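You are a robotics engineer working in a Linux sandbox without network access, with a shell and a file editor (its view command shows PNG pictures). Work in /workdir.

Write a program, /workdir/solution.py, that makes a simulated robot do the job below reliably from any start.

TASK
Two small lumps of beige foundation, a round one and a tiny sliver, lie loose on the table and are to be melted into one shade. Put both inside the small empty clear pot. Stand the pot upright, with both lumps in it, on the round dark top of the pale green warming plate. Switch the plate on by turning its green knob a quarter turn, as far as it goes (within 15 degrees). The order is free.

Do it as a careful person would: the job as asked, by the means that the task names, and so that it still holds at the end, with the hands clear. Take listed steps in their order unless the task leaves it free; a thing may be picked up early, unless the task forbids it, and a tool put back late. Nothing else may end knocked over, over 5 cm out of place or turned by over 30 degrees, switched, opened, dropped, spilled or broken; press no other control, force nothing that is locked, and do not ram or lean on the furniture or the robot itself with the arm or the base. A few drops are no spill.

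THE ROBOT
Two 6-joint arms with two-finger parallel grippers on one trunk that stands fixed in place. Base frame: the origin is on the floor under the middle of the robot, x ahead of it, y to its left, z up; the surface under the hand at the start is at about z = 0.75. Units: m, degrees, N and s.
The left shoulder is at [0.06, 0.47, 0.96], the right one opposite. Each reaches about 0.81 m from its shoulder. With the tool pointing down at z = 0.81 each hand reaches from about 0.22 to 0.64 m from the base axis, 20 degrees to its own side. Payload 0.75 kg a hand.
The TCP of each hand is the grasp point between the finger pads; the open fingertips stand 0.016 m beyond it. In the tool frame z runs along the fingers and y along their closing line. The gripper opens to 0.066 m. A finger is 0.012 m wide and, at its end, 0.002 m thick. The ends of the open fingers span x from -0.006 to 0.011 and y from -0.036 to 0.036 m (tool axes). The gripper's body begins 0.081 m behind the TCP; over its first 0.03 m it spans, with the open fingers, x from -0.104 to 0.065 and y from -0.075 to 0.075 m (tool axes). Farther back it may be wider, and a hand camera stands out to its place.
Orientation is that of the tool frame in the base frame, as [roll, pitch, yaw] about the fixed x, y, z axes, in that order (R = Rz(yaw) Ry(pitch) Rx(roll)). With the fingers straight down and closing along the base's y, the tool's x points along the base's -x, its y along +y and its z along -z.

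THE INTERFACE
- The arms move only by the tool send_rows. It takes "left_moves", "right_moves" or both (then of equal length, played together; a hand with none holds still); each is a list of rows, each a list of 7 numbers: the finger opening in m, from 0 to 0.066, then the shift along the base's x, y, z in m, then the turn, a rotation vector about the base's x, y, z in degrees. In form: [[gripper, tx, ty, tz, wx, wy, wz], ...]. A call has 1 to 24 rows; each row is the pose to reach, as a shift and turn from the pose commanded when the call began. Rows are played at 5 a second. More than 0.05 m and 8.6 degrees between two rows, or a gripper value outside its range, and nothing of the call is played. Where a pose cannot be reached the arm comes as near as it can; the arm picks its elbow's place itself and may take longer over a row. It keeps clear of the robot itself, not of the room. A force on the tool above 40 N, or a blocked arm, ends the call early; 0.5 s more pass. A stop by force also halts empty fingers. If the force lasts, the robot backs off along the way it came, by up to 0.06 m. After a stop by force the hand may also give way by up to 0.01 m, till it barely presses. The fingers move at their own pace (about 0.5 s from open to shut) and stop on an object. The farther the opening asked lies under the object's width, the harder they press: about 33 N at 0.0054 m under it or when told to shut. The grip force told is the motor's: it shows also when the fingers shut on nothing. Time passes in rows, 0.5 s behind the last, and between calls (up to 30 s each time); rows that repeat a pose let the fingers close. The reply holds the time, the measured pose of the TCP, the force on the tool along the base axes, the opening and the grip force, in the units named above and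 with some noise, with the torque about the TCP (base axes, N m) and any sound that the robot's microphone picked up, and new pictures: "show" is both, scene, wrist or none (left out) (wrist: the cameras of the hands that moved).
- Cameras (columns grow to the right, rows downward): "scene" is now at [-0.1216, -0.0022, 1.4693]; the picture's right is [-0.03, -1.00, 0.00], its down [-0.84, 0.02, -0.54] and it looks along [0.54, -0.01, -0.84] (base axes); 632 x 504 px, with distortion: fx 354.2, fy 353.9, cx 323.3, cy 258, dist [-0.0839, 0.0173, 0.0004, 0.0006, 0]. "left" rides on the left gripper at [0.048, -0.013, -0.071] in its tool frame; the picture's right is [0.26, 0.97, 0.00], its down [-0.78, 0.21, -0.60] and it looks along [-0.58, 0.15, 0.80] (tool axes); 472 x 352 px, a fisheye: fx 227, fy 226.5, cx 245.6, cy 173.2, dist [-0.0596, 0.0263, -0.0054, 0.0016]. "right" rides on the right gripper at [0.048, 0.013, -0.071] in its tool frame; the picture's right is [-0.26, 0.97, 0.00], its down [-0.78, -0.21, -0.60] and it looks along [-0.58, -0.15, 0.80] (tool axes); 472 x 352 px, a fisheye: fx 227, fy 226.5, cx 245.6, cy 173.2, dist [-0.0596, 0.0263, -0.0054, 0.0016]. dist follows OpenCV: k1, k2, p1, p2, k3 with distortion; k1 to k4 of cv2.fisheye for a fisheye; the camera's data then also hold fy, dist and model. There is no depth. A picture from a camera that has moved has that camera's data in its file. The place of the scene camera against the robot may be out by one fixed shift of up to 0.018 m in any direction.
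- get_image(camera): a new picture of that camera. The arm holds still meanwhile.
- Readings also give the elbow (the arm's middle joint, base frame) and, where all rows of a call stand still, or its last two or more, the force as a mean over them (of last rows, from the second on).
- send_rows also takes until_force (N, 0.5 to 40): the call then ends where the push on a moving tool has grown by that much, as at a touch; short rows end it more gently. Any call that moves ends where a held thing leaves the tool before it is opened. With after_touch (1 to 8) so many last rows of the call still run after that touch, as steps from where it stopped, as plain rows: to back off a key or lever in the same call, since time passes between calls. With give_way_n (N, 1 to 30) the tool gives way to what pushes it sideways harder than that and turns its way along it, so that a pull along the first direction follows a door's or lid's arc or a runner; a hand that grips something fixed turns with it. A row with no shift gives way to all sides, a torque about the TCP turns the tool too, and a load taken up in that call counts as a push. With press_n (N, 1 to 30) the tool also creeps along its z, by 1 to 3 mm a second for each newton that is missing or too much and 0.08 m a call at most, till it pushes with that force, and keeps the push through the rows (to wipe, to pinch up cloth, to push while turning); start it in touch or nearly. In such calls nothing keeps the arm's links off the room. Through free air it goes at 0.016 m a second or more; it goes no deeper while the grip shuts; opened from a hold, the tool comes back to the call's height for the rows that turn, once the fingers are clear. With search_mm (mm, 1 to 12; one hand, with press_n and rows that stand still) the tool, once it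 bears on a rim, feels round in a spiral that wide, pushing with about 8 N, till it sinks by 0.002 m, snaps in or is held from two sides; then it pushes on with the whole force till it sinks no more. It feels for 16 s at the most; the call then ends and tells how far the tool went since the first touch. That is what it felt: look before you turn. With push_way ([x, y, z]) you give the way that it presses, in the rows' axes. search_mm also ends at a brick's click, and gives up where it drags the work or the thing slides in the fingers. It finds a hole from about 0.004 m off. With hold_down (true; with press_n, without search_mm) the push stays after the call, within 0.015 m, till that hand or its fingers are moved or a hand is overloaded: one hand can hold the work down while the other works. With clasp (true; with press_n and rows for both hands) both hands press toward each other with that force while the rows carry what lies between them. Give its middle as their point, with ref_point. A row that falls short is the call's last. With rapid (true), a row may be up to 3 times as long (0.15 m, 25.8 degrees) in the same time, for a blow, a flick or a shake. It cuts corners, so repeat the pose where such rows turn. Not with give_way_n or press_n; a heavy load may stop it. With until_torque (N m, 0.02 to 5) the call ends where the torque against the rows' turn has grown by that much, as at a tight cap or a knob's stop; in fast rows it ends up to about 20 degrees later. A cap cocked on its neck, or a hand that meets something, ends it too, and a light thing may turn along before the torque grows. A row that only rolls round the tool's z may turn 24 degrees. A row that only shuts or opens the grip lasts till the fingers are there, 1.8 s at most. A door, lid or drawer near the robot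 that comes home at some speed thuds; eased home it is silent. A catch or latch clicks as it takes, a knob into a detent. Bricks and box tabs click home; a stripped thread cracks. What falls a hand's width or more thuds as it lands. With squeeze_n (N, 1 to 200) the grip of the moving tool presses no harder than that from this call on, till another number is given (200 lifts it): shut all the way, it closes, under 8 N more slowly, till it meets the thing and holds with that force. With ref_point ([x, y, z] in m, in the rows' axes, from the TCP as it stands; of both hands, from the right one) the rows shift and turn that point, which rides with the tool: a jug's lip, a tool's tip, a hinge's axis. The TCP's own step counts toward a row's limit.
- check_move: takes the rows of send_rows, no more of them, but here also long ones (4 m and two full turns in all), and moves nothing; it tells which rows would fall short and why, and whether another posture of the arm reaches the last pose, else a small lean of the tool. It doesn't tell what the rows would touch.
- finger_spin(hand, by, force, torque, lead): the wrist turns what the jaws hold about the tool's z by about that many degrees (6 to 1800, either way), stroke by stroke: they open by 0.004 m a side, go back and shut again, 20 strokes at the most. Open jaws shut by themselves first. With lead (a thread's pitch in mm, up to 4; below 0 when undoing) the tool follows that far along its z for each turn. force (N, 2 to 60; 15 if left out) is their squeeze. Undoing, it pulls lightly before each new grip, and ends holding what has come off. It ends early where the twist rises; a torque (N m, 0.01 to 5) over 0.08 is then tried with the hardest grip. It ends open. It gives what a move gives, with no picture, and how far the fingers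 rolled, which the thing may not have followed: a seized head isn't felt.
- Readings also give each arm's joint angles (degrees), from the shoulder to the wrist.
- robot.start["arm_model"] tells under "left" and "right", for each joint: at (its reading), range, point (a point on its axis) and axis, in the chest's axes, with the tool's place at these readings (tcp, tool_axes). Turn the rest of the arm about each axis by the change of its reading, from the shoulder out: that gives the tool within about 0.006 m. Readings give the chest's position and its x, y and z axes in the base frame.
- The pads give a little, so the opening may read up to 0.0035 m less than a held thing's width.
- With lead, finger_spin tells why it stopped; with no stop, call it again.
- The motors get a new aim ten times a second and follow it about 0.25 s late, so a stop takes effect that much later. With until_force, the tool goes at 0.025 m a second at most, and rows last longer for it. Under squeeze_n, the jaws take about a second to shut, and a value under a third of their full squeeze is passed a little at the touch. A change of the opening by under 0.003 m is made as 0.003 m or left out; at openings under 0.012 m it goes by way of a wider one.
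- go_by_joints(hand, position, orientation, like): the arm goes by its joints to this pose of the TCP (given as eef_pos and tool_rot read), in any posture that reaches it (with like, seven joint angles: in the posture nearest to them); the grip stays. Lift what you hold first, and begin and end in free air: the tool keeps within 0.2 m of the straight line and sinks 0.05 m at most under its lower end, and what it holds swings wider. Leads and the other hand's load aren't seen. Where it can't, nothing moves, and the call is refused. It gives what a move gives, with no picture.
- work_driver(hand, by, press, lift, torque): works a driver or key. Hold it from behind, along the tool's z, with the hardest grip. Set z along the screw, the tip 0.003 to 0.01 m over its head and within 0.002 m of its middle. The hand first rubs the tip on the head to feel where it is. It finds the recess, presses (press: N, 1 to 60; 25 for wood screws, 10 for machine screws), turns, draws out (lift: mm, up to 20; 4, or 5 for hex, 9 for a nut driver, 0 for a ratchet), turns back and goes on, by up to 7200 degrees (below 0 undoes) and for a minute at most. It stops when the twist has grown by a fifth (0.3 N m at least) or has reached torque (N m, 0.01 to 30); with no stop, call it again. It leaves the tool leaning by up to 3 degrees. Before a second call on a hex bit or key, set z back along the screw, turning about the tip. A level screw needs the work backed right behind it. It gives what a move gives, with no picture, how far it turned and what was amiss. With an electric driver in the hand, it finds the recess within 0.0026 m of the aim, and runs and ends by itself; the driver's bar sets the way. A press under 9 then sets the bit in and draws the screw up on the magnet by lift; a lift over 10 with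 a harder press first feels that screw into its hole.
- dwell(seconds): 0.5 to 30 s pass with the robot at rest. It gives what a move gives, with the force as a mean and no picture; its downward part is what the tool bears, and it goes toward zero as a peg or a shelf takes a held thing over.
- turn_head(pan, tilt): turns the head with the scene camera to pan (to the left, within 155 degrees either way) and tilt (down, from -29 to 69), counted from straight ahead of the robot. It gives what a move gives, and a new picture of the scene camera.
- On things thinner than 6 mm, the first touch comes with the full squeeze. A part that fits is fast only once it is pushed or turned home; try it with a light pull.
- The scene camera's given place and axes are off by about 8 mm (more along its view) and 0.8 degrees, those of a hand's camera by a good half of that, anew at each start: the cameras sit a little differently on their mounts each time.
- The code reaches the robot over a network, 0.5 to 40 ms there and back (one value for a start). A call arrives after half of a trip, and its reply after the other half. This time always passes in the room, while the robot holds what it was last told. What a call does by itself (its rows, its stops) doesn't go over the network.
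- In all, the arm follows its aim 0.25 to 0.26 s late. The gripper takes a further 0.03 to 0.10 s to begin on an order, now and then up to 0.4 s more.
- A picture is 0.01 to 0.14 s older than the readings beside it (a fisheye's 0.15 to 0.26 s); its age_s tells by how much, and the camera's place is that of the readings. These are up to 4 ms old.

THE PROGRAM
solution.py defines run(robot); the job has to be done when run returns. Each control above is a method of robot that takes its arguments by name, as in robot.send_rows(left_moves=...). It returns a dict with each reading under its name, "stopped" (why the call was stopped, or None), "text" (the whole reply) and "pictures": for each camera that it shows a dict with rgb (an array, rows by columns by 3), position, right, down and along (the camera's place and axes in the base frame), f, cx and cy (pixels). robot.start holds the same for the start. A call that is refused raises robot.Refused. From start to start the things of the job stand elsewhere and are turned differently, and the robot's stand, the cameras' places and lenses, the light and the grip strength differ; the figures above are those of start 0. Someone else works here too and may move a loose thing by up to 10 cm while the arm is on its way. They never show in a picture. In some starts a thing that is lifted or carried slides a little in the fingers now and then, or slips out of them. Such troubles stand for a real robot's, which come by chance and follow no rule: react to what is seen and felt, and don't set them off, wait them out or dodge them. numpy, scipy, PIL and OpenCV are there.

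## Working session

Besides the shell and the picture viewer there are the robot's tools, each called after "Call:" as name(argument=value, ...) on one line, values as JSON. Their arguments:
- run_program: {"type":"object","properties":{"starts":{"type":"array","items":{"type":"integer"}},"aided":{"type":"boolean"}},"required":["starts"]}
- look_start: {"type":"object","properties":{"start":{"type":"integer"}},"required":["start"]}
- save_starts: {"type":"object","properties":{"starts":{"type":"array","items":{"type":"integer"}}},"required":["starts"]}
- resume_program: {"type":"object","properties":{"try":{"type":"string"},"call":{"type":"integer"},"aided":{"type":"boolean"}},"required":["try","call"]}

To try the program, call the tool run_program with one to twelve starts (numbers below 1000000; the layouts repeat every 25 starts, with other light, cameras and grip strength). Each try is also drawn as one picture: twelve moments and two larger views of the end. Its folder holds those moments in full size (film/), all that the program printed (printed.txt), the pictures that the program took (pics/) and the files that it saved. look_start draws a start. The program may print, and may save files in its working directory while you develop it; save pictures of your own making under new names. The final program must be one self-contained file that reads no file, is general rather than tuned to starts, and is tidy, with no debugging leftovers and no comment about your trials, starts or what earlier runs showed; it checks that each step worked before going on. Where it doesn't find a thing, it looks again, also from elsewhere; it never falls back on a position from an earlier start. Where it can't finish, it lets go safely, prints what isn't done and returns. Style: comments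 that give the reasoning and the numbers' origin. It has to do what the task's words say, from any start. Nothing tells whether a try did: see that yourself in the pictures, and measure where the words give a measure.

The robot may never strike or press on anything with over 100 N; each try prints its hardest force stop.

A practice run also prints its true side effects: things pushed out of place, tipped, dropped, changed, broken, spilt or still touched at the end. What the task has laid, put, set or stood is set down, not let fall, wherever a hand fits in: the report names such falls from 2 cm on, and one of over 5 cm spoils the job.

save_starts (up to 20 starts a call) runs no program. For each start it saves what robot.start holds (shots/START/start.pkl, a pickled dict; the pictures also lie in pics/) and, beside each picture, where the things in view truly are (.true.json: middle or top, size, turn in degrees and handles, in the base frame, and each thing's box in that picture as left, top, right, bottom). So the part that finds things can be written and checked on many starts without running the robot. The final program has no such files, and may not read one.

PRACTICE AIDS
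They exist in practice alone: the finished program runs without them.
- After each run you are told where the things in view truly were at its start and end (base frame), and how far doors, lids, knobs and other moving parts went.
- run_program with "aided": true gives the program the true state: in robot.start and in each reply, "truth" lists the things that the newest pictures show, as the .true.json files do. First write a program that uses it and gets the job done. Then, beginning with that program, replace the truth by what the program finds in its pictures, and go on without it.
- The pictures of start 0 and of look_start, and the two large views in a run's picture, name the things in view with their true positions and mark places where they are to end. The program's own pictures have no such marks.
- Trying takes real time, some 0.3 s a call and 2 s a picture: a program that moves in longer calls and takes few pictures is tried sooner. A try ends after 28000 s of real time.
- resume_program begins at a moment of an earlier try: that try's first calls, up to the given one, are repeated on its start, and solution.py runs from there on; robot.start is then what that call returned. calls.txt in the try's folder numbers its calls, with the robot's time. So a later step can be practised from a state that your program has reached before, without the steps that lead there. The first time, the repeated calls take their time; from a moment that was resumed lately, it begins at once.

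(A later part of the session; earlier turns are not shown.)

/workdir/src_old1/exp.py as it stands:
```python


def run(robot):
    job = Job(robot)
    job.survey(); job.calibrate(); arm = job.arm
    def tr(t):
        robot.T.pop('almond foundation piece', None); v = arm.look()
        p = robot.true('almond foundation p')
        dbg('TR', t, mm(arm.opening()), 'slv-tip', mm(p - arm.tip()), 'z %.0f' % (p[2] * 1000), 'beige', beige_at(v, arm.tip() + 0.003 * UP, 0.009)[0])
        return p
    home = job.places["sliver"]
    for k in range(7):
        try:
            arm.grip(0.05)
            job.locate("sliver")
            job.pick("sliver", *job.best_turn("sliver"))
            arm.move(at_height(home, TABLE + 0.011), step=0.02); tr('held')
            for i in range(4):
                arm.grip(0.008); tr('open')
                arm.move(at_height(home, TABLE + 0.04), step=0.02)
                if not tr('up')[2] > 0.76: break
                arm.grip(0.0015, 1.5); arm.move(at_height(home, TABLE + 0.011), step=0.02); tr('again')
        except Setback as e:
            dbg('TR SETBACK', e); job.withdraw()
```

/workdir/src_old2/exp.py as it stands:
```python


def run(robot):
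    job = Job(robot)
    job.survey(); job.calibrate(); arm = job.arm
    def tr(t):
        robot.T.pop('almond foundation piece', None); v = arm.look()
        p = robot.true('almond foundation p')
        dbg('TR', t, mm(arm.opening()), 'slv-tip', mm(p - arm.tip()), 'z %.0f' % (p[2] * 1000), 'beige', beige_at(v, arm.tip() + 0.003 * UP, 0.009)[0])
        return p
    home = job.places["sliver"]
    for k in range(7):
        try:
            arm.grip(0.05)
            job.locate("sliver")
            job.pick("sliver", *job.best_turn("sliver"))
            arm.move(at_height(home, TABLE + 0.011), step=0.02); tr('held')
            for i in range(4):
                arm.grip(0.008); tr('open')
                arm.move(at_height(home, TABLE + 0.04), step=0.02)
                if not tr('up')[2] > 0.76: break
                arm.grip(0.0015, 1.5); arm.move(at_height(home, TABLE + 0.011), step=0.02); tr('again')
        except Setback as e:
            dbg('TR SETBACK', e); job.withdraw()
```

```bash
cd /workdir && sed -n 1,430p src/p3.py
```

```text
LUMPS = ("sliver", "round")
RADIUS = {"sliver": 0.005, "round": 0.0075, "pot": POT_R}
TRAVEL_Z = TABLE + 0.085
HIGH_Z = TABLE + 0.125
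CARRY_Z = TABLE + 0.068
LOW_Z = TABLE + 0.046
IN_FINGERS = {"sliver": 8, "round": 60}


class Job:
    def __init__(self, robot):
        self.robot = robot
        self.arms = [Arm(robot, side) for side in ("left", "right")]
        self.arm = None
        self.sightings = []
        self.places = {}
        self.disc = self.knob = self.disc_home = self.room = None
        self.scene_shift = np.zeros(3)
        self.calibrated = self.switched_on = self.on_plate = False
        self.in_pot = set()
        self.handled = set()
        self.held = None
        self.sliver_heading = 0.0

    # Looking round.

    def scene(self, pan):
        view = View(self.robot.turn_head(pan=pan, tilt=50)["pictures"]["scene"])
        view.place += self.scene_shift
        return view

    def survey(self):
        for arm in [self.arm] if self.arm else self.arms:
            arm.park()
        wanted = {*LUMPS, *([] if self.in_pot else ["pot"])} - self.in_pot
        self.sightings, plate = [], None
        for pan in (0, 22, -22):
            view = self.scene(pan)
            bare = open_table(view)
            openness = ndimage.uniform_filter(bare * 1.0, 45)
            ranked = [(lump["clear"] * openness[cell(lump["place"])] - 0.45, self.identify(lump), lump["place"])
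                      for lump in find_lumps(view)]
            ranked += [(score * min(openness[cell(place)] / 0.6, 1) - 0.42, "pot", place)
                       for score, place in find_rims(view, GRID)]
            self.sightings += [(name, place) for margin, name, place in sorted(ranked, key=lambda r: -r[0]) if margin > 0]
            if pan == 0:
                for name, place in self.sightings:
                    bare |= np.linalg.norm((GRID - place)[..., :2], axis=-1) < RADIUS["pot" if self.in_pot else name] + 0.016
                self.room = ndimage.distance_transform_edt(ndimage.binary_closing(bare, iterations=2)) * CELL
            plate = plate or find_plate(view)
            if plate and wanted <= {name for name, _ in self.sightings}:
                break
        dbg('survey', pan, [(k, mm(v[:2]).round().tolist()) for k, v in self.sightings], plate and mm(plate)[:, :2].round().tolist())
        for name, place in self.sightings:
            if name not in self.places or not self.sighted(self.places[name], 0.025):
                self.places[name] = place
        if plate and (self.disc_home is None or apart(plate[0], self.disc) > 0.025):
            self.disc, self.knob = plate
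            self.disc_home, self.switched_on = None, False
        if self.disc is None:
            raise Setback("the warming plate is not to be seen")
        self.arm = self.arm or min(self.arms, key=lambda arm: apart(arm.shoulder, self.disc))

    def identify(self, lump):
        """Which of the two lumps this is."""
        if "sliver" in self.handled - self.in_pot and "round" not in self.handled - self.in_pot:
            return "round" if apart(lump["place"], self.places["round"]) < 0.012 else "sliver"
        return lump["kind"]

    def sighted(self, place, within):
        return any(apart(place, seen) < within for _, seen in self.sightings)

    def go_above(self, place, z, turn=0, beyond=0.0):
        arm = self.arm
        point = at_height(place, z) + beyond * along(arm.bearing(place) + turn)
        if arm.aim[2] < z - 0.02:
            arm.move(at_height(arm.aim, z))
        arm.move(point, turn, arm.steepest(point, turn))

    def spot(self, view, name, near, within=0.15):
        if name == "pot":
            span = np.arange(-within - 0.02, within + 0.02, 0.001)
            filled = "round" in self.handled and self.held is None
            found = [(score, place) for score, place in find_rims(view, table_grid(near[0] + span, near[1] + span), filled)
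                     if apart(place, near) < within and score > (0.25 if apart(place, near) < 0.008 else 0.42)]
            if not found:
                return None
            foot, quality = fit_pot(view, at_height(max(found, key=lambda f: f[0])[1], TABLE), 0.005)
            dbg('pot', ['%.2f' % f[0] for f in found], '%.2f' % quality, mm(foot))
            return at_height(view.on_level(view.project(foot + 0.014 * UP), TABLE + 0.014), TABLE)
        pot = self.places.get("pot", np.zeros(3))
        found = [lump for lump in find_lumps(view) if self.identify(lump) == name and apart(lump["place"], near) < within
                 and (not self.in_pot or apart(lump["place"], pot) > POT_R)]
        if not found:
            return None
        lump = max(found, key=lambda lump: lump["clear"] - 3 * apart(lump["place"], near))
        if name == "sliver":
            outline = view.on_level(lump["pixels"], lump["place"][2])[:, :2]
            smear = 0.006 * (view.place - lump["place"])[:2] / (view.place - lump["place"])[2]
            self.sliver_heading = heading(np.linalg.eigh(np.cov(outline.T) - np.outer(smear, smear) / 12)[1][:, 1])
        dbg(name, mm(lump['place']), mm(lump['size']), '%.2f' % lump['clear'], '%.0f' % self.sliver_heading)
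        return lump["place"]

    def in_reach(self, place):
        return place[0] > 0.22 and 0.25 < apart(place, self.arm.shoulder) < 0.7

    def locate(self, name, z=TRAVEL_Z):
        """Stand over a thing and measure its place; if it is gone, search the table for it."""
        home = self.places.get(name, np.array([0.33, self.arm.shoulder[1] / 5, TABLE]))
        sweep = [p for p in [*(home + circle(0.08, 0, 5)), *(home + circle(0.17, 0, 9))] if self.room[cell(p)] > 0.015]
        others = [place for _, place in sorted(self.sightings, key=lambda seen: seen[0] != name)[:4]]
        for place in filter(self.in_reach, [home, *sweep[:5]] if self.held else [home, *others, *sweep]):
            for _ in range(3):
                self.go_above(place, z if apart(place, home) < 0.03 else max(z, CARRY_Z), beyond=0.015)
                view = self.arm.look()
                expected, place = place, self.spot(view, name, place)
                if place is None or not self.in_reach(place):
                    break
                if apart(place, expected) < 0.012:
                    self.places[name] = place
                    return view
        raise NotFound(f"the {name} is not to be found")

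    # Calibration.

    def calibrate_camera(self):
        arm = self.arm
        view = arm.look()
        corners = np.array([[0.009, side * arm.opening() / 2, TIP[2]] for side in (-1, 1)])
        seen = [finger_corner(view, corner) for corner in corners]

        def miss(shift):
            arm.camera_shift = shift / 1000
            return (arm.locate(view).project(view.tcp + corners @ view.tool.T) - seen).ravel()

        fit = optimize.least_squares(miss, np.zeros(3))
        dbg('cam', fit.x, fit.fun)
        good = np.abs(fit.fun).max() < 2.5 and np.linalg.norm(fit.x) < 15
        arm.camera_shift = fit.x / 1000 * good
        return good

    def calibrate(self):
        arm = self.arm
        sighting = next((place for name, place in self.sightings if name == "round"), None)
        self.locate("round", HIGH_Z)
        place = self.places["round"]
        arm.grip(OPEN)
        for turn in (-40, -80, 0, 40, 80):
            self.go_above(place, TRAVEL_Z, turn * np.sign(arm.shoulder[1]))
            if self.calibrate_camera():
                break
        arm.grip(0.04)
        sights = []
        for turn, dip, distance in ((-70, 90, 0.06), (-60, 62, 0.10), (0, 62, 0.10), (60, 62, 0.10),
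                                    (70, 90, 0.06), (0, 90, 0.12), (0, 90, 0.03)):
            dip = min(dip, arm.steepest(place + distance * UP, turn))
            point = place - distance * arm.axes(np.r_[place, turn, dip])[:, 2]
            if arm.joints(np.r_[point, turn, dip])[2] < 44 * DEG:
                turn /= 2
                dip = min(dip, arm.steepest(place + distance * UP, turn))
                point = place - distance * arm.axes(np.r_[place, turn, dip])[:, 2]
            arm.move(point, turn, dip)
            view = arm.look()
            lumps = [lump for lump in find_lumps(view) if lump["kind"] == "round" and apart(lump["place"], place) < 0.035]
            sights += [(view, lump["pixel"]) for lump in lumps[:1]]

        def miss(x):
            arm.offsets, arm.lift = np.r_[0, x[:5]] * DEG, x[5] / 1000
            self.places["round"] = mark = place + np.r_[x[6:], 0] / 1000
            errors = [(arm.locate(v).project(mark) - pixel) / v.pixels_per_mm(mark) for v, pixel in sights]
            return np.r_[np.ravel(errors) / 0.6, (x[:6] - [-0.7, 0, 0, 0, 0, 0]) / [0.8, 0.6, 2.5, 1.5, 1.5, 3]]

        fit = optimize.least_squares(miss, np.zeros(8), loss="soft_l1", f_scale=2)
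        dbg('offsets', fit.x, fit.fun[:-6] * 0.6)
        if len(sights) < 5 or np.sqrt(np.mean(miss(fit.x) ** 2)) > 2.5:
            miss(np.zeros(8))
            raise Setback("the views of the round lump do not agree")
        measured = self.places["round"]
        dbg('true', mm(measured - self.robot.true('sand foundation piece')))
        if sighting is not None:
            self.scene_shift += at_height(measured - sighting, 0)
            dbg('shift', mm(self.scene_shift))
            self.places = {}
            self.survey()
            if not self.sighted(measured, 0.006):
                self.scene_shift[:] = 0
                raise Setback("the round lump has moved")
        self.calibrated = True

    # The plate and its knob.

    def measure_plate(self, search):
        view = self.arm.look()
        knob, knob_quality = fit_cylinder(view, self.knob, KNOB_R, KNOB_H, search)
        green = sample(colours(view)[1], view.project(knob + circle(0.005, 0.005, 12))).mean()
        disc, disc_quality = fit_cylinder(view, self.disc - 0.002 * UP + knob - self.knob, DISC_R, 0.002, 0.016)
        t = self.robot.true
        dbg('knob', mm(knob - t('knob') + .007 * UP), '%.2f %.3f' % (knob_quality, green), 'disc', mm(disc + .002 * UP - t('plate top')), '%.2f' % disc_quality, mm(apart(knob, disc)))
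        if knob_quality < 0.4 or green < 0.012 or disc_quality < 0.25 or abs(apart(knob, disc) - KNOB_TO_DISC) > 0.012:
            raise Setback("the warming plate is not where it was")
        level = (knob[2] + disc[2]) / 2
        self.knob = view.on_level(view.project(knob), level)
        facing = heading(view.on_level(view.project(disc), level) - self.knob)
        self.disc = self.knob + KNOB_TO_DISC * along(facing) + (DISC_Z - KNOB_Z) * UP
        if self.disc_home is None:
            self.disc_home = self.disc
        turned = wrap(facing + 153 - pointer_heading(view, knob))
        dbg('turned %.0f' % turned, self.robot.T.get('warming plate knob', {}).get('now'), self.robot.T.get('warming plate top', {}).get('yaw'), mm(t('plate top')))
        return turned

    def view_plate(self):
        arm = self.arm
        point = at_height(self.knob, HIGH_Z) - 0.03 * along(arm.bearing(self.knob))
        if arm.aim[2] < HIGH_Z - 0.01:
            arm.move(at_height(arm.aim, HIGH_Z))
        arm.move(point, 0, min(arm.steepest(point, 0, self.knob_elbow()), 70))
        return self.measure_plate(0.035)

    def knob_elbow(self):
        arm = self.arm
        if arm.steepest(self.knob_grip(32), 32) > 65:
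            return 48
        point = self.knob_grip(2)
        return next((elbow for elbow in (32, 34, 36) if arm.joints(np.r_[point, 2, arm.steepest(point, 2, elbow)])[1] < 80 * DEG), 38)

    def knob_grip(self, turn):
        """Where the fingertips go so that the knob's axis passes through the pads, just above the housing."""
        slant = np.cos(self.arm.steepest(self.knob, turn, 34) * DEG)
        return self.knob + 0.007 * slant * along(self.arm.bearing(self.knob) + turn) + (0.004 + 0.005 * slant) * UP

    def work_knob(self, first, last, pull=0.0, squeeze=12):
        arm, elbow = self.arm, self.knob_elbow()
        arm.move(self.knob_grip(first) + 0.035 * UP, first, elbow=elbow)
        self.measure_plate(0.015)
        arm.move(self.knob_grip(first) + 0.015 * UP, elbow=elbow, step=0.01)
        arm.move(self.knob_grip(first), elbow=elbow, step=0.006, fine=True)
        dbg('knob grip', first, last, mm(pull), 'e', elbow, 'dip %.0f' % arm.aim[4], mm(arm.tip() - arm.aim[:3]))
        if abs(arm.grip(0, squeeze) - 2 * KNOB_R) > 0.004:
            raise Setback("the fingers did not close on the knob")
        self.knob, self.disc = (p - pull * along(arm.bearing(self.knob)) for p in (self.knob, self.disc))
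        arm.move(self.knob_grip(last), last, elbow=elbow, step=0.004, free=False)
        arm.grip(0.036)
        arm.move(arm.aim[:3] + 0.06 * UP, elbow=elbow, step=0.015)
        return self.measure_plate(0.02)

    def draw_plate(self, distance):
        distance = min(distance, 0.041 - apart(self.disc, self.disc_home))
        if distance > 0.008:
            self.work_knob(6, 6, distance, squeeze=25)

    def switch_on(self):
        arm = self.arm
        arm.grip(0.036)
        turned = self.view_plate()
        trails_clockwise = wrap(heading(self.disc - self.knob) - arm.bearing(self.knob)) > 0
        self.draw_plate(max(apart(self.knob, arm.shoulder) - 0.715,
                            (apart(self.disc, arm.shoulder) - 0.745) * trails_clockwise))
        squeeze, at_stop = 12, False
        for _ in range(9):
            widest = next((t for t in (32, 27, 22) if arm.steepest(self.knob_grip(t), t, self.knob_elbow()) > 37), 17)
            stroke = np.clip(105 - turned, 12, widest - 2)
            before, turned = turned, self.work_knob(2 + stroke, 2, squeeze=squeeze)
            at_stop = turned > 80 and before + stroke > 102
            if at_stop:
                break
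            if turned - before < stroke / 2:
                squeeze = min(2 * squeeze, 33)
        self.draw_plate(apart(self.disc, arm.shoulder) - 0.745)
        arm.fold()
        if not at_stop:
            raise Setback(f"the knob stands at {turned:.0f} degrees")
        self.switched_on = True

    # Picking up and setting down on the table.

    def clearance(self, points, name):
        """How far the nearest other thing is from these points on the table."""
        others = [other for other in self.places if other != name and other not in self.in_pot]
        return min(min([self.room[cell(p)]] + [apart(p, self.places[o]) - RADIUS[o] for o in others]) for p in points)

    def finger_room(self, name, place, turn):
        across = along(self.arm.bearing(place) + turn + 90)
        return self.clearance([place + across * side * (RADIUS[name] + 0.016) for side in (-1, 1)], name)

    def best_turn(self, name):
        arm, place = self.arm, at_height(self.places[name], TABLE)

        def cost(turn):
            askew = abs(wrap(arm.bearing(place) + turn - self.sliver_heading, 180)) if name == "sliver" else 0
            return 0.2 * abs(turn) + askew + 4000 * max(0.022 - self.finger_room(name, place, turn), 0)

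        for turn in sorted(range(-90, 91, 10), key=cost):
            dip = arm.steepest(place + 0.03 * UP, turn)
            if dip > 45 and arm.allows(np.r_[place - 0.01 * UP, turn, dip]):
                return turn, dip
        raise Setback(f"the {name} is out of reach")

    def pick(self, name, turn, dip):
        arm = self.arm
        slant = np.cos(dip * DEG)
        floor = TABLE + 0.005 * slant
        place = self.places[name]
        beyond = along(arm.bearing(place) + turn) * slant * (0.007 if name == "pot" else 0.004)
        arm.grip(2 * RADIUS[name] + 0.018)
        arm.move(at_height(place + beyond, max(arm.aim[2], TRAVEL_Z)), turn, dip)
        arm.move(at_height(place + beyond, floor + 0.035))
        place = self.spot(arm.look(), name, place, 0.012)
        if place is None:
            raise Setback(f"the {name} is not where it was")
        arm.move(at_height(place + beyond, floor + 0.022), step=0.01, fine=True)
        arm.move(at_height(place + beyond, floor + 0.005), step=0.008)
        felt = arm.touch_down() - floor
        if felt > 0.009:
            raise Setback(f"a finger came down on something beside the {name}")
        if dip > 70:
            arm.lift -= felt
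            arm.aim[2] -= felt
        else:
            floor += felt
        if name != "pot":
            area, outline = beige_at(arm.look(), place, RADIUS[name] + 0.007)
            if area < 10:
                raise Setback(f"the {name} is not between the fingers")
            place, width = outline.mean(0), 4 * np.std(outline @ arm.pose()[1][:, 1])
            dbg('down', area, mm(place - arm.tip()), mm(width))
        self.places[name] = place
        arm.move(at_height(place + beyond, floor + (0.0006 if name == "sliver" else 0.0012)), fine=True)
        self.held = name
        gap = arm.grip(0, 12) if name == "pot" else arm.grip(0.7 * width, 1.5) if name == "round" else arm.grip(max(0.6 * width, 0.0027))
        dbg('grip', name, turn, '%.0f' % dip, mm(gap), arm.read('grasp_force'), mm(arm.tip() - arm.aim[:3]))
        if name == "sliver" and gap > 0.009:
            self.held, self.places["round"] = None, self.places.pop("sliver")
            raise Setback("what was taken for the sliver is as thick as the round lump")
        self.handled.add(name)
        arm.move(at_height(arm.aim, floor + 0.03 if name == "pot" else LOW_Z), step=0.01)
        dbg('lifted', mm(arm.opening()), arm.read('grasp_force'))
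        if name == "pot":
            came_up = arm.opening() > POT_R
        else:
            view = arm.look()
            came_up = self.beige_on_fingers(view) > IN_FINGERS[name] or name == "sliver" and beige_at(view, place, 0.007)[0] < 10
        if not came_up:
            self.held = None
            raise Setback(f"the {name} did not come up")

    def beige_on_fingers(self, view):
        """The larger of the beige areas at the two fingertips."""
        tip, tool = self.arm.pose()
        half = max(self.arm.opening() / 2 - 0.002, 0)
        area = max(beige_at(view, tip + tool @ [0, side * half, -0.002], 0.007)[0] for side in (-1, 1))
        dbg('in fingers', self.held, area, 'gap', mm(self.arm.opening()), 'true z', mm(self.robot.true('almond foundation p' if self.held == 'sliver' else 'sand foundation p')[2]))
        return area

    def carry(self, point, dip=None):
        """Move a held thing as low as what lies on the way allows."""
        arm = self.arm
        if min(self.room[cell(p)] for p in np.linspace(arm.aim[:3], point, 30)) < 0.02:
            arm.move(at_height(arm.aim, CARRY_Z), step=0.015)
            arm.move(at_height(point, CARRY_Z), dip=dip, step=0.02)
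        arm.move(point, dip=dip, step=0.02)

    def set_pot_down(self, place):
        arm = self.arm
        slant = np.cos(arm.aim[4] * DEG)
        point = place + along(arm.bearing(place) + arm.aim[3]) * 0.007 * slant + 0.005 * slant * UP
        arm.move(point + 0.012 * UP, step=0.008)
        felt = arm.touch_down() - point[2]
        dbg('set down', mm(felt), mm(arm.tip() - point), mm(arm.opening()), arm.read_joints() / DEG)
        if arm.opening() < POT_R:
            raise Setback("the pot has slipped out of the fingers")
        arm.grip(0.048)
        self.held, self.places["pot"], self.on_plate = None, place, apart(place, self.disc) < DISC_R
        arm.fold()
        arm.move(at_height(arm.aim, max(arm.aim[2], place[2] + 0.07)), step=0.015)

    def suits_pot(self, place, dip):
        """Whether the pot can be taken from there with the hand in line with the arm at this dip."""
        arm = self.arm
        behind = [place - d * along(arm.bearing(place)) for d in np.arange(0.04, 0.14 if dip < 55 else 0.05, 0.02)]
        return (self.finger_room("pot", place, 0) > 0.008 and self.clearance(behind, "pot") > 0.015
                and arm.allows(np.r_[at_height(place, TABLE - 0.008), 0, dip]))

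    def shift_pot(self):
        """Take the pot to the nearest roomy part of the table."""
        arm, pot = self.arm, self.places["pot"]
        spots = [at_height(p, TABLE) for p in GRID[::5, ::5][self.room[::5, ::5] > 0.045]
                 if p[0] > 0.325 and 0.36 < apart(p, arm.shoulder) < 0.54 and self.clearance([p], "pot") > 0.05]
        spots.sort(key=lambda p: apart(p, pot))
        spot = next((p for p in spots[:60:3] if self.suits_pot(p, self.plate_stance()[1])), None)
        if spot is None:
            raise Setback("there is no room to move the pot to")
        turn, dip = self.best_turn("pot")
        dbg('shift pot', mm(spot))
        self.pick("pot", turn, min(dip, arm.steepest(spot + 0.03 * UP, turn)))
        self.carry(at_height(spot, arm.aim[2]))
        self.set_pot_down(spot)

    # The lumps.

    def look_into_pot(self):
        view = self.locate("pot")
        pot = self.places["pot"]
        area, outline = beige_at(view, pot + 0.007 * UP, 0.0125)
        for turn in (-70, 70) if "sliver" in self.handled else ():
            if area < 5:
                self.go_above(pot, TABLE + 0.045, turn)
                area, outline = beige_at(self.arm.look(), pot + 0.007 * UP, 0.0125)
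        dbg('in pot', area, area and mm(outline.mean(0) - pot), 'true', mm(self.robot.true('almond foundation p') - self.robot.true('sample pot')), mm(self.robot.true('sand foundation p') - self.robot.true('sample pot')))
        self.in_pot.discard("round")
        if area >= 5:
            self.in_pot.add("round" if area > 180 and "round" in self.handled else "sliver")
        return along(heading(outline.mean(0) - pot)) if area >= 5 else np.zeros(3)

    def lower_to(self, point):
        self.arm.move(at_height(point, TABLE + POT_H + 0.012), step=0.01, fine=True)
        self.arm.move(point, step=0.005, fine=True)

    def let_go(self, point):
        arm, wide = self.arm, self.arm.opening() + 0.006
        pinch = 0.0015 if self.held == "sliver" else arm.gap

        def shows_at(gap):
            arm.grip(gap)
            return self.beige_on_fingers(arm.look()) > 3

        for _ in range(10):
            dbg('release', mm(arm.tip() - arm.aim[:3]), mm(arm.opening()), 'dip %.0f' % arm.aim[4])
            arm.grip(wide)
```

```bash
cd /workdir && sed -n 431,1000p src/p3.py; cat src/dbg.py
```

```text
            arm.move(at_height(point, LOW_Z), step=0.01)
            if self.beige_on_fingers(arm.look()) < IN_FINGERS[self.held]:
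                if not (shows_at(0.025) and shows_at(0.055)):
                    self.held = None
                    return
                arm.grip(wide)
            self.lower_to(point)
            arm.grip(pinch, 1.5)
        raise Setback(f"the {self.held} sticks to the fingers")

    def put_into_pot(self, taken_side):
        arm = self.arm
        depth = 0.005 if self.held == "sliver" and not self.in_pot else -0.001
        for _ in range(3):
            view = self.locate("pot", LOW_Z)
            if self.held == "round" and self.beige_on_fingers(view) < IN_FINGERS["round"]:
                self.held = None
                raise Setback("the round lump has slipped out of the fingers")
            pot, slant = self.places["pot"], np.cos(arm.aim[4] * DEG)
            point = pot + (POT_H - depth) * UP - 0.0015 * taken_side + slant * (0.004 * along(arm.bearing(pot)) + 0.005 * UP)
            self.lower_to(point)
            dbg('last look')
            if self.spot(arm.look(), "pot", pot, 0.006) is not None:
                break
        self.let_go(point)

    def fill_pot(self):
        taken_side = self.look_into_pot()
        for name in LUMPS:
            if name in self.in_pot:
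                continue
            try:
                self.locate(name)
            except NotFound:
                if name == "round" or name not in self.handled:
                    raise
                print("The sliver is not on the table, so it is taken to lie hidden in the pot.")
                self.in_pot.add(name)
                continue
            if apart(self.places[name], self.places["pot"]) < 0.048:
                self.shift_pot()
                self.locate(name)
            self.pick(name, *self.best_turn(name))
            self.put_into_pot(taken_side)
            self.places[name] = self.places["pot"]
            taken_side = self.look_into_pot()
            if name not in self.in_pot:
                raise Setback(f"the {name} is not to be seen in the pot")

    # The pot onto the plate.

    def plate_stance(self):
        """The point of the disc nearest its middle that the hand can serve, and the dip for it."""
        arm = self.arm
        out = along(arm.bearing(self.disc))
        for short in np.arange(0, 0.027, 0.002):
            point = self.disc + (0.005 - short) * out
            dip = min(arm.steepest(point), arm.steepest(point + 0.045 * UP))
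            if dip < 60:
                dip = max(min(arm.steepest(point, 0, 32), 60), 38)
            q = arm.joints(np.r_[point, 0, dip])
            if q[1] < 80.5 * DEG and q[2] > 30 * DEG:
                return self.disc - short * out, dip
        self.switched_on = False
        raise Setback("the warming plate is out of reach")

    def put_pot_on_plate(self):
        arm = self.arm
        dip = min(self.plate_stance()[1], arm.steepest(self.places["pot"] + 0.06 * UP))
        if not self.suits_pot(self.places["pot"], dip):
            self.shift_pot()
            self.locate("pot")
            dip = min(self.plate_stance()[1], arm.steepest(self.places["pot"] + 0.06 * UP))
        self.pick("pot", 0, dip)
        arm.move(at_height(arm.aim, CARRY_Z), step=0.015)
        arm.move(self.plate_stance()[0] + 0.045 * UP, step=0.015)
        view = arm.look()
        disc, quality = fit_cylinder(view, self.disc - 0.002 * UP, DISC_R, 0.002, 0.012)
        dbg('disc', mm(disc + 0.002 * UP - self.disc), '%.2f' % quality)
        if quality < 0.25 or apart(disc, self.disc) > 0.012:
            raise Setback("the warming plate is not where it was")
        self.set_pot_down(self.plate_stance()[0])

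    def check(self):
        self.arm.grip(0.048)
        turned = self.view_plate()
        view = self.arm.look()
        self.arm.fold()
        area, outline = beige_at(view, at_height(self.places["pot"], self.disc[2] + 0.009), 0.02)
        dbg('check', area, area and mm(outline.mean(0) - self.disc), 'true', mm(self.robot.true('sample pot') - self.robot.true('plate top')))
        self.switched_on = turned > 80
        self.on_plate = area > 60 and apart(outline.mean(0), self.disc) < DISC_R - POT_R
        if not self.on_plate:
            raise Setback("the filled pot is not to be seen on the plate")
        if not self.switched_on:
            raise Setback(f"the knob stands at {turned:.0f} degrees")
        self.arm.park()

    def put_back(self):
        arm, place = self.arm, at_height(self.places[self.held], TABLE)
        if self.held == "pot" and arm.opening() < POT_R:
            self.places["pot"] = at_height(arm.tip(), TABLE)
            self.on_plate = apart(arm.tip(), self.disc) < DISC_R
            self.in_pot -= set() if self.on_plate else {"sliver"}
            return
        arm.fold()
        self.carry(at_height(place, TABLE + 0.04))
        if self.held == "pot":
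            self.set_pot_down(place)
        else:
            self.lower_to(place + 0.006 * UP)
            self.let_go(place + 0.006 * UP)

    def withdraw(self):
        arm = self.arm
        if self.held:
            self.put_back()
        self.held = None
        arm.grip(max(arm.gap, 0.04))
        arm.fold()
        arm.move(at_height(arm.aim, max(arm.aim[2], HIGH_Z)))

    def attempt(self):
        if self.arm:
            self.withdraw()
        self.survey()
        if not self.calibrated:
            self.calibrate()
        if not self.switched_on:
            self.switch_on()
        if not self.on_plate:
            self.fill_pot()
            self.put_pot_on_plate()
        self.check()

    def undone(self):
        return ([f"the {name} is not in the pot" for name in LUMPS if name not in self.in_pot]
                + ["the pot is not on the plate"] * (not self.on_plate)
                + ["the plate is not switched on"] * (not self.switched_on))


def run(robot):
    job = Job(robot)
    for _ in range(8):
        try:
            return job.attempt()
        except (Setback, robot.Refused) as setback:
            print(f"Setback: {setback}")
            dbg('SETBACK', setback)
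    if job.arm:
        with contextlib.suppress(Setback, robot.Refused):
            job.withdraw()
    print("Not done:", "; ".join(job.undone()) or "the last check")


import pickle, traceback
np.set_printoptions(precision=2, suppress=True, linewidth=170)
REC = []
def dbg(*a):
    print('[%d]' % (REC[0].n if REC else 0), *a, file=open('dbg.txt', 'a'))
def mm(x): return np.round(np.array(x, float) * 1000, 1)
class Rec:
    def __init__(s, robot):
        s.r = robot; s.log = [('start', {}, robot.start)]; s.Refused = robot.Refused; s.start = robot.start; s.n = 0; s.T = {}; s.note(robot.start)
    def note(s, o):
        for t in o.get('truth') or []:
            s.T[t['name'] + (' top' if 'top' in t else '')] = t
    def true(s, n):
        t = [t for k, t in s.T.items() if n in k]
        return np.array(t[0].get('centre', t[0].get('top'))) if t else np.full(3, np.nan)
    def __getattr__(s, n):
        f = getattr(s.r, n)
        def g(**k):
            o = f(**k); s.log.append((n, k, o)); s.n += 1; s.note(o)
            return o
        return g
    def tag(s, t): s.log.append(('tag', {}, t))
_look = Arm.look
def _look2(s):
    v = _look(s); s.robot.tag(('view', v.place.copy(), v.axes.copy(), v.tcp.copy(), v.tool.copy(), float(s.read('finger_gap')))); return v
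Arm.look = _look2
_run = run
def run(robot):
    rb = Rec(robot); REC[:] = [rb]
    try: _run(rb)
    finally: pickle.dump(rb.log, open('log.pkl', 'wb'))
```

```bash
cd /workdir && cat runs/028_start3/dbg.txt | cut -c1-220; cat dev/calls.py; cat dev/cm.py
```

```text
[3] survey 0 [('sliver', [317.0, 102.0]), ('round', [336.0, 20.0]), ('pot', [256.0, 78.0])] [[836.0, 230.0], [802.0, 294.0]]
[5] round [346.5  19.2 756. ] [14.4 15.5] 1.00 0
[8] cam [ 4.98  5.85 -0.89] [-0.06  0.34  0.09 -0.35]
[23] offsets [ -0.25  -0.27  -3.84  -0.25  -0.78  -0.54 -14.59  -9.47] [ 0.01 -0.44  0.08  0.04 -0.29  0.01 -0.09  0.1  -0.26  0.23 -0.51 -0.33  0.26 -0.08]
[23] true [ -7.1 -10.2   0. ]
[23] shift [-4.1 -9.9  0. ]
[25] survey 0 [('sliver', [313.0, 92.0]), ('round', [332.0, 10.0]), ('pot', [252.0, 68.0])] [[832.0, 220.0], [798.0, 284.0]]
[28] knob [ -1.3 -17.1   3. ] 0.71 0.037 disc [ -4.3 -16.2   5. ] 0.73 69.5
[28] turned 5 0.0 -179.0 [819. 229. 774.]
[30] knob [ -1.4 -18.1   1.5] 0.66 0.045 disc [ -5.2 -17.3   3.3] 0.70 69.1
[30] turned 11 0.0 -179.0 [819. 229. 774.]
[36] knob grip 6 6 33.7 e 32 dip 35 [-0.7  0.2 -2.3]
[41] knob [ -1.6 -17.2   2. ] 0.71 0.039 disc [ -4.6 -16.1   3.7] 0.71 69.9
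[41] turned 7 0.7 -174.0 [792. 240. 774.]
[43] knob [ -0.2 -17.2   1.8] 0.69 0.045 disc [ -5.1 -16.4   4.6] 0.70 69.2
[43] turned 14 0.7 -174.0 [792. 240. 774.]
[46] knob grip 27.0 2 0.0 e 32 dip 41 [-0.1 -0.7  0.5]
[51] knob [ -4.1 -17.1   1.6] 0.68 0.039 disc [ -5.2 -16.3   2.1] 0.71 70.6
[51] turned 23 18.2 -174.0 [792. 241. 774.]
[53] knob [ -0.6 -17.2   1.8] 0.69 0.045 disc [ -4.6 -16.6   4.5] 0.70 69.3
[53] turned 30 18.2 -174.0 [792. 241. 774.]
[56] knob grip 27.0 2 0.0 e 32 dip 41 [-0.3 -0.1 -0.1]
[61] knob [ -2.1 -16.8   1.9] 0.70 0.039 disc [ -4.1 -16.6   3.6] 0.71 69.8
[61] turned 49 42.9 -174.0 [791. 242. 774.]
[63] knob [ -0.6 -16.5   2. ] 0.68 0.046 disc [ -4.2 -16.7   4.7] 0.70 69.4
[63] turned 52 42.9 -174.0 [791. 242. 774.]
[67] knob grip 27.0 2 0.0 e 32 dip 41 [-0.6 -0.9  0.2]
[72] knob [ -0.9 -17.    2.8] 0.71 0.039 disc [ -3.9 -16.8   4.8] 0.71 69.8
[72] turned 73 68.4 -174.0 [791. 243. 774.]
[74] knob [ -0.7 -17.2   2.1] 0.68 0.045 disc [ -4.9 -17.1   4.7] 0.69 69.3
[74] turned 72 68.4 -174.0 [791. 243. 774.]
[77] knob grip 27.0 2 0.0 e 32 dip 42 [ 0.3 -0.7  0.1]
[82] knob [ -2.9 -16.9   2.1] 0.71 0.039 disc [ -4.6 -16.7   4. ] 0.71 69.8
[82] turned 91 90.0 -176.0 [789. 244. 774.]
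[84] knob [ -1.6 -17.2   1.7] 0.69 0.044 disc [ -4.3 -17.2   4. ] 0.70 69.4
[84] turned 92 90.0 -176.0 [789. 244. 774.]
[88] knob grip 15.533197251491856 2 0.0 e 32 dip 48 [ 0.6 -0.6  0.1]
[90] !! stopped in row 4 (left hand): the force on the tool passed its limit at 40 N (the readings are from after the stop); the commanded pose is now the measured one 21.2 9.9 [10.7 -2.6  0. ]
[91] SETBACK a move ended early: stopped in row 4 (left hand): the force on the tool passed its limit at 40 N (the readings are from after the stop); the commanded pose is now the measured one
[97] survey 0 [('sliver', [313.0, 92.0]), ('round', [332.0, 10.0]), ('pot', [252.0, 68.0])] [[802.0, 238.0], [764.0, 299.0]]
[100] knob [ -1.4 -17.5   1.7] 0.72 0.040 disc [ -5.1 -17.4   5.2] 0.70 69.1
[100] turned 95 89.2 -175.0 [791. 245. 774.]
[102] knob [ -0.6 -16.3   1.9] 0.69 0.042 disc [ -4.5 -16.5   4.3] 0.69 69.3
[102] turned 91 89.2 -175.0 [791. 245. 774.]
[104] knob grip 14.0 2 0.0 e 32 dip 48 [-0.1 -0.  -0.5]
[106] !! stopped in row 4 (left hand): the force on the tool passed its limit at 40 N (the readings are from after the stop); the commanded pose is now the measured one 21.2 10.0 [18.3 -5.2  0.7]
[107] SETBACK a move ended early: stopped in row 4 (left hand): the force on the tool passed its limit at 40 N (the readings are from after the stop); the commanded pose is now the measured one
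[113] survey 0 [('sliver', [313.0, 92.0]), ('round', [332.0, 10.0]), ('pot', [252.0, 68.0])] [[802.0, 238.0], [764.0, 299.0]]
[116] knob [ -0.6 -16.4   2.1] 0.72 0.040 disc [ -3.9 -15.9   5.3] 0.70 69.2
[116] turned 92 89.2 -175.0 [791. 246. 774.]
[118] knob [ -1.7 -17.2   1.7] 0.69 0.043 disc [ -4.7 -16.9   3.8] 0.69 69.6
[118] turned 92 89.2 -175.0 [791. 246. 774.]
[124] knob grip 15.271972710196906 2 0.0 e 32 dip 48 [ 0.5 -0.6  1.4]
[129] knob [ -1.7 -16.7   1.8] 0.71 0.039 disc [ -4.3 -15.9   3.7] 0.71 69.7
[129] turned 93 90.0 -176.0 [790. 246. 774.]
[133] pot ['0.85'] 0.29 [256.7  68.1 751. ]
[133] in pot 0.0 0.0 true [56. 24. -5.] [ 76. -56.  -2.]
[135] sliver [314.7  90.4 753. ] [3.3 9.5] 1.00 175
[140] sliver [314.2  90.3 753. ] [ 3.5 10.1] 1.00 176
[151] touch [756.  755.9 754.6 750.7 750.7 750.7 750.7 750.7]
[153] down 36.5 [ 0.4 -1.4  2.7] 4.3
[156] !! stopped in row 3 (left hand): the held thing left the tool; the commanded pose is now the measured one 1.6 1.3 [-4.8  7.4  0.1]
[158] grip sliver 50 90 1.6 1.0 [ 0.9 -0.1 -0.9]
[159] lifted 1.6 1.2
[160] in fingers sliver 31.5 gap 1.6 true z 799.0
[162] pot ['0.97'] 0.33 [255.8  67.2 750.8]
[165] last look
[166] pot ['0.43'] 0.17 [255.5  67.5 750.7]
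[166] release [ 0.3 -1.  -0.1] 1.4 dip 90
[169] in fingers sliver 0.0 gap 7.0 true z 756.0
[171] in fingers sliver 0.0 gap 25.0 true z 756.0
[174] pot ['0.79'] 0.31 [256.2  67.5 749.6]
[174] in pot 103.25 [-6.9 -1.1  7. ] true [-7. -2. -2.] [ 76. -56.  -2.]
[176] round [331.8  10.6 756. ] [14.8 16.2] 1.00 176
[181] round [331.9   9.7 756. ] [15.5 17.3] 1.00 176
[191] touch [754.8 754.8 754.  750.2 750.2 750.2 750.2 750.2]
[193] down 235.25 [-0.9 -1.5  5.9] 16.3
[195] grip round 0 90 14.6 1.9 [-0.4  2.5 -0.2]
[196] lifted 14.6 1.5
[197] in fingers round 102.5 gap 14.6 true z 802.0
[199] pot ['0.78'] 0.32 [256.5  67.5 750.7]
[199] in fingers round 89.5 gap 14.6 true z 800.0
[201] last look
[202] pot ['0.43'] 0.19 [255.9  66.1 747.7]
[202] release [0.3 0.9 0.7] 14.6 dip 90
[205] in fingers round 0.0 gap 21.4 true z 759.0
[207] in fingers round 0.0 gap 25.6 true z 759.0
[210] pot ['0.73'] 0.25 [256.9  67.5 748.9]
[210] in pot 302.0 [ 1.  -1.2  7. ] true [-8. -2. -2.] [ 3. -1.  1.]
[212] shift pot [330.  70. 750.]
[216] pot ['0.79'] 0.28 [256.8  67.8 751.4]
[224] touch [754.5 753.6 751.  750.3 750.  749.6 749.6]
[228] grip pot 10 90 29.9 10.0 [ 0.2 -0.5 -0.6]
[229] lifted 29.9 9.8
[241] touch [759.6 758.  756.6 755.2 754.8 753.2 751.3 751.3 750.9 750.8 750.8]
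[242] set down 0.8 [-1.6  5.5  0.8] 29.9 [-55.79  53.12  73.65   4.1   55.3   -9.  ]
[246] pot ['0.64'] 0.26 [329.1  77.1 749.1]
[250] pot ['0.47'] 0.28 [330.6  72.2 748.6]
[260] touch [758.5 758.1 756.4 754.8 753.9 753.8 753.8 753.8]
[264] grip pot 0 38 29.9 10.1 [ 1.4 -0.3  0.8]
[265] lifted 29.9 10.5
[269] disc [-2.3 -0.   0.8] 0.69
[279] touch [792.3 789.5 789.1 786.2 786.  783.8 783.8 783.8 783.8 783.7]
[280] set down 2.9 [-0.1  1.7  3. ] 29.9 [-18.4   79.23  30.07   5.5   19.8   -0.4 ]
[282] !! stopped in row 13 (left hand): the force on the tool passed its limit at 40 N (the readings are from after the stop); the commanded pose is now the measured one 47.9 0.2 [-0.9  0.2  3.7]
[283] SETBACK a move ended early: stopped in row 13 (left hand): the force on the tool passed its limit at 40 N (the readings are from after the stop); the commanded pose is now the measured one
[289] survey 0 [] [[802.0, 240.0], [764.0, 301.0]]
[292] knob [ -1.6 -16.7   1. ] 0.72 0.040 disc [ -4.8 -15.8   4.1] 0.70 69.4
[292] turned 91 90.0 -176.0 [790. 246. 774.]
[295] check 200.5 [-15.5   9.1   9. ] true [-20.  10.   9.]
import sys,pickle,numpy as np
L=[e for e in pickle.load(open(sys.argv[1]+'/log.pkl','rb')) if e[0]!='tag']
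for i in range(int(sys.argv[2]),int(sys.argv[3])+1):
    n,k,o=L[i]
    if n!='send_rows': print(i,n); continue
    h='left' if 'left_moves' in k else 'right'; r=np.array(k[h+'_moves'])
    print(i,len(r),np.round(r[-1,1:4]*1000,1).tolist(),np.round(np.array(o[h+'_eef_pos'])*1000,1).tolist(),o[h+'_contact_force'],np.array(o[h+'_joint angles'])[[0,1,3,4,5,6]].tolist(),o[h+'_finger_gap'],o[h+'_grasp_force'],o['stopped'] or '')
"""cm.py RUN a b : measured minus summed command (no resync), mm and deg"""
import sys,pickle,numpy as np
from scipy.spatial.transform import Rotation as R
np.set_printoptions(precision=1,suppress=True,linewidth=170)
L=[e for e in pickle.load(open(sys.argv[1]+'/log.pkl','rb')) if e[0]!='tag']
for i,(n,k,o) in enumerate(L):
    if n=='go_by_joints': p=np.array(k['position']); r=R.from_euler('xyz',k['orientation'],degrees=True); h=k['hand']; P=globals().setdefault('P',{}); P[h]=(p,r)
    if n=='send_rows':
        h='left' if 'left_moves' in k else 'right'; row=np.array(k[h+'_moves'][-1]); p,r=P[h]
        p=p+row[1:4]; r=R.from_rotvec(row[4:],degrees=True)*r
        mp=np.array(o[h+'_eef_pos']); mr=R.from_euler('xyz',o[h+'_tool_rot'],degrees=True)
        if int(sys.argv[2])<=i<=int(sys.argv[3]): print(i,len(k[h+'_moves']),row[1:4]*1000,mp*1000,(mp-p)*1000,(mr*r.inv()).as_rotvec(degrees=True),o[h+'_contact_force'],(o['stopped'] or '')[:18])
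        P[h]=(mp,mr) if o['stopped'] else (p,r)
```

```bash
cd /workdir && python3 dev/calls.py runs/028_start3 76 92 | cut -c1-230; python3 dev/calls.py runs/028_start3 278 286 | cut -c1-230; cat runs/028_start3/printed.txt; ls runs/028_start3
```

```text
76 8 [0.4, -0.3, -14.9] [747.6, 290.8, 798.2] [-2.0, 2.2, 1.4] [21.9, 66.2, 43.1, -48.1, 37.3, 61.4] 0.0362 0.1 
77 4 [-0.0, -0.1, -0.3] [747.5, 289.6, 797.5] [18.1, -8.9, -3.3] [21.9, 66.2, 43.4, -48.2, 36.8, 61.8] 0.0362 0.2 
78 3 [0.0, 0.0, 0.0] [747.8, 290.4, 798.4] [8.9, -3.5, 1.4] [21.9, 66.2, 43.2, -48.5, 37.2, 62.0] 0.0212 9.4 
79 10 [-0.3, 4.3, -4.2] [746.9, 296.0, 793.4] [-3.7, 1.9, -0.3] [15.3, 64.1, 43.4, -6.8, 33.3, 4.0] 0.0212 9.8 
80 3 [0.0, 0.0, 0.0] [746.6, 295.1, 793.3] [11.6, -2.5, 0.1] [15.4, 64.1, 43.5, -7.2, 33.3, 4.0] 0.0362 0.1 
81 9 [-1.2, 1.3, 60.0] [747.8, 295.2, 852.9] [-7.1, 1.8, -0.2] [15.4, 58.6, 43.0, -6.7, 38.4, 3.3] 0.0362 0.1 
82 get_image
83 8 [0.7, 0.8, -23.0] [746.3, 297.1, 825.9] [5.2, -0.8, -1.1] [18.3, 61.4, 43.7, -25.2, 37.6, 30.9] 0.0362 0.1 
84 get_image
85 8 [1.2, -1.5, -19.4] [747.1, 294.4, 808.4] [6.7, -2.5, -0.8] [18.5, 63.3, 43.4, -26.2, 35.8, 32.3] 0.0362 0.1 
86 8 [0.4, -0.3, -14.9] [746.8, 293.9, 794.1] [-14.7, 5.0, 0.7] [18.5, 64.8, 43.2, -26.8, 34.6, 33.0] 0.0362 0.1 
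87 4 [0.1, 0.0, 0.1] [748.1, 294.8, 795.5] [2.2, -0.6, -0.1] [18.5, 64.8, 43.2, -27.7, 34.3, 33.7] 0.0362 0.2 
88 4 [-0.1, -0.1, -0.1] [748.1, 294.2, 794.8] [20.9, -7.4, -1.7] [18.5, 64.8, 43.4, -27.7, 34.0, 34.1] 0.0362 0.1 
89 3 [0.0, 0.0, 0.0] [747.2, 294.0, 795.0] [-22.0, 7.6, 1.9] [18.5, 64.8, 43.0, -26.7, 34.8, 33.2] 0.0214 10.3 
90 8 [-0.5, 1.4, -2.4] [747.5, 295.9, 794.1] [10.7, -2.6, 0.0] [16.5, 64.0, 43.9, -15.2, 32.9, 15.5] 0.0212 9.9 stopped in row 4 (left hand): the force on the tool passed its limit at 40 N (the readings are from after the stop); t
91 go_by_joints
92 3 [0.0, 0.0, 0.0] [747.5, 294.7, 794.5] [-2.1, 0.2, 0.2] [16.6, 64.0, 43.9, -15.4, 33.0, 15.6] 0.0401 0.1 
278 1 [-0.3, 0.1, -1.5] [762.8, 243.4, 792.1] [11.7, -4.2, 4.3] [18.3, 68.0, 41.1, -4.6, 20.2, -0.4] 0.0299 10.1 
279 1 [-0.3, 0.1, -1.5] [762.9, 243.3, 792.0] [1.4, 0.3, 6.1] [18.3, 68.0, 41.2, -5.0, 20.0, 0.0] 0.0299 9.8 
280 1 [4.6, -0.8, 18.3] [763.0, 243.2, 792.1] [25.6, -7.8, -2.2] [18.4, 68.0, 41.3, -5.5, 19.8, 0.4] 0.0299 9.1 
281 3 [0.0, 0.0, 0.0] [762.6, 243.9, 791.1] [20.5, -6.1, -2.0] [18.4, 68.0, 41.5, -6.0, 19.7, 0.7] 0.0479 0.1 
282 15 [12.6, -4.4, 181.8] [783.0, 236.2, 971.5] [-0.9, 0.2, 3.7] [18.5, 55.1, 40.1, -5.9, 20.1, 0.2] 0.0479 0.2 stopped in row 13 (left hand): the force on the tool passed its limit at 40 N (the readings are from after the stop);
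283 go_by_joints
284 3 [0.0, 0.0, 0.0] [783.1, 236.6, 971.2] [12.8, -3.7, 2.1] [18.5, 55.1, 40.1, -6.5, 20.0, 0.6] 0.0479 0.0 
285 16 [-31.6, 11.3, 193.5] [756.4, 244.7, 1165.7] [20.3, -7.6, 9.6] [18.6, 40.3, 40.1, -7.0, 19.8, 1.0] 0.0479 0.0 
286 15 [-20.8, 6.2, -181.8] [730.5, 253.8, 986.1] [-8.0, 4.3, -2.4] [18.6, 40.4, 61.1, -7.4, 19.9, 1.1] 0.0479 0.1 
Setback: a move ended early: stopped in row 4 (left hand): the force on the tool passed its limit at 40 N (the readings are from after the stop); the commanded pose is now the measured one
Setback: a move ended early: stopped in row 4 (left hand): the force on the tool passed its limit at 40 N (the readings are from after the stop); the commanded pose is now the measured one
Setback: a move ended early: stopped in row 13 (left hand): the force on the tool passed its limit at 40 N (the readings are from after the stop); the commanded pose is now the measured one
calls.txt
dbg.txt
film
film.png
log.pkl
pics
printed.txt
solution.py
```

```bash
cd /workdir && grep -h '\] round \[' runs/02[4-9]_*/dbg.txt | sed 's/.*\] \[\(.*\)\] .*/\1/' | awk '{print $1, $2}' | sort -n | awk 'NR<=6{print} {l=$0} END{print "...",l,NR}'; grep -h '\] sliver \[' runs/02[0-9]_*/dbg.txt | sed 's/.*\] \[\(.*\)\] .*/\1/' | awk '{print $1, $2}' | sort -n | tail -12; cat dev/sum.py; cat src/exp.py; grep -l -i 'slip\|slid' runs/*/printed.txt | head -20
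```

```text
13.7 14.8
13.7 14.8
13.7 17.3
13.8 15.
13.9 15.2
13.9 15.3
... 15.9 16. 111
8.7 13.9
8.8 13.1
8.9 15.
9.3 17.4
11.7 19.3
11.8 20.9
11.9 19.8
11.9 20.8
12.1 15.1
12.3 14.6
14.9 16.2
15.1 17.2
"""sum.py NNN: verdict per start from the last truth seen (aided runs)"""
import sys,glob,pickle,numpy as np,re
for d in sorted(glob.glob('runs/%s_*'%sys.argv[1]),key=lambda d:int(d.split('start')[1])):
    T={};n=0;when={}
    for nm,k,o in pickle.load(open(d+'/log.pkl','rb')):
        if nm=='tag': continue
        n+=1
        tr={t['name']+(' top' if 'top' in t else ''):t for t in o.get('truth') or []}
        T.update(tr)
        for l in ('almond foundation piece','sand foundation piece'):
            if l in tr and 'sample pot' in tr: when[l]=(n,np.round((np.array(tr[l]['centre'])-tr['sample pot']['centre'])*1000).astype(int).tolist())
    txt=open(d+'/dbg.txt').read()
    try: pot=np.round((np.array(T['sample pot']['centre'])-T['warming plate top']['top'])*1000).astype(int).tolist()
    except KeyError: pot=None
    print(d[5:],'calls',n,'pot',pot,'sliver',when.get('almond foundation piece'),'round',when.get('sand foundation piece'),'releases',txt.count('release'),'stops',txt.count('!!'),'shift',txt.count('shift pot'),'down',re.findall(r'set down (\S+)',txt),re.findall(r'(\[\d+\]) SETBACK (.*)',txt))


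def run(robot):
    global LUMPS
    job = Job(robot)
    job.survey(); job.calibrate()
    LUMPS = ("sliver",)
    for k in range(3):
        try:
            job.fill_pot(); break
        except Setback as e:
            dbg('SETBACK', e); job.withdraw(); job.survey()
```

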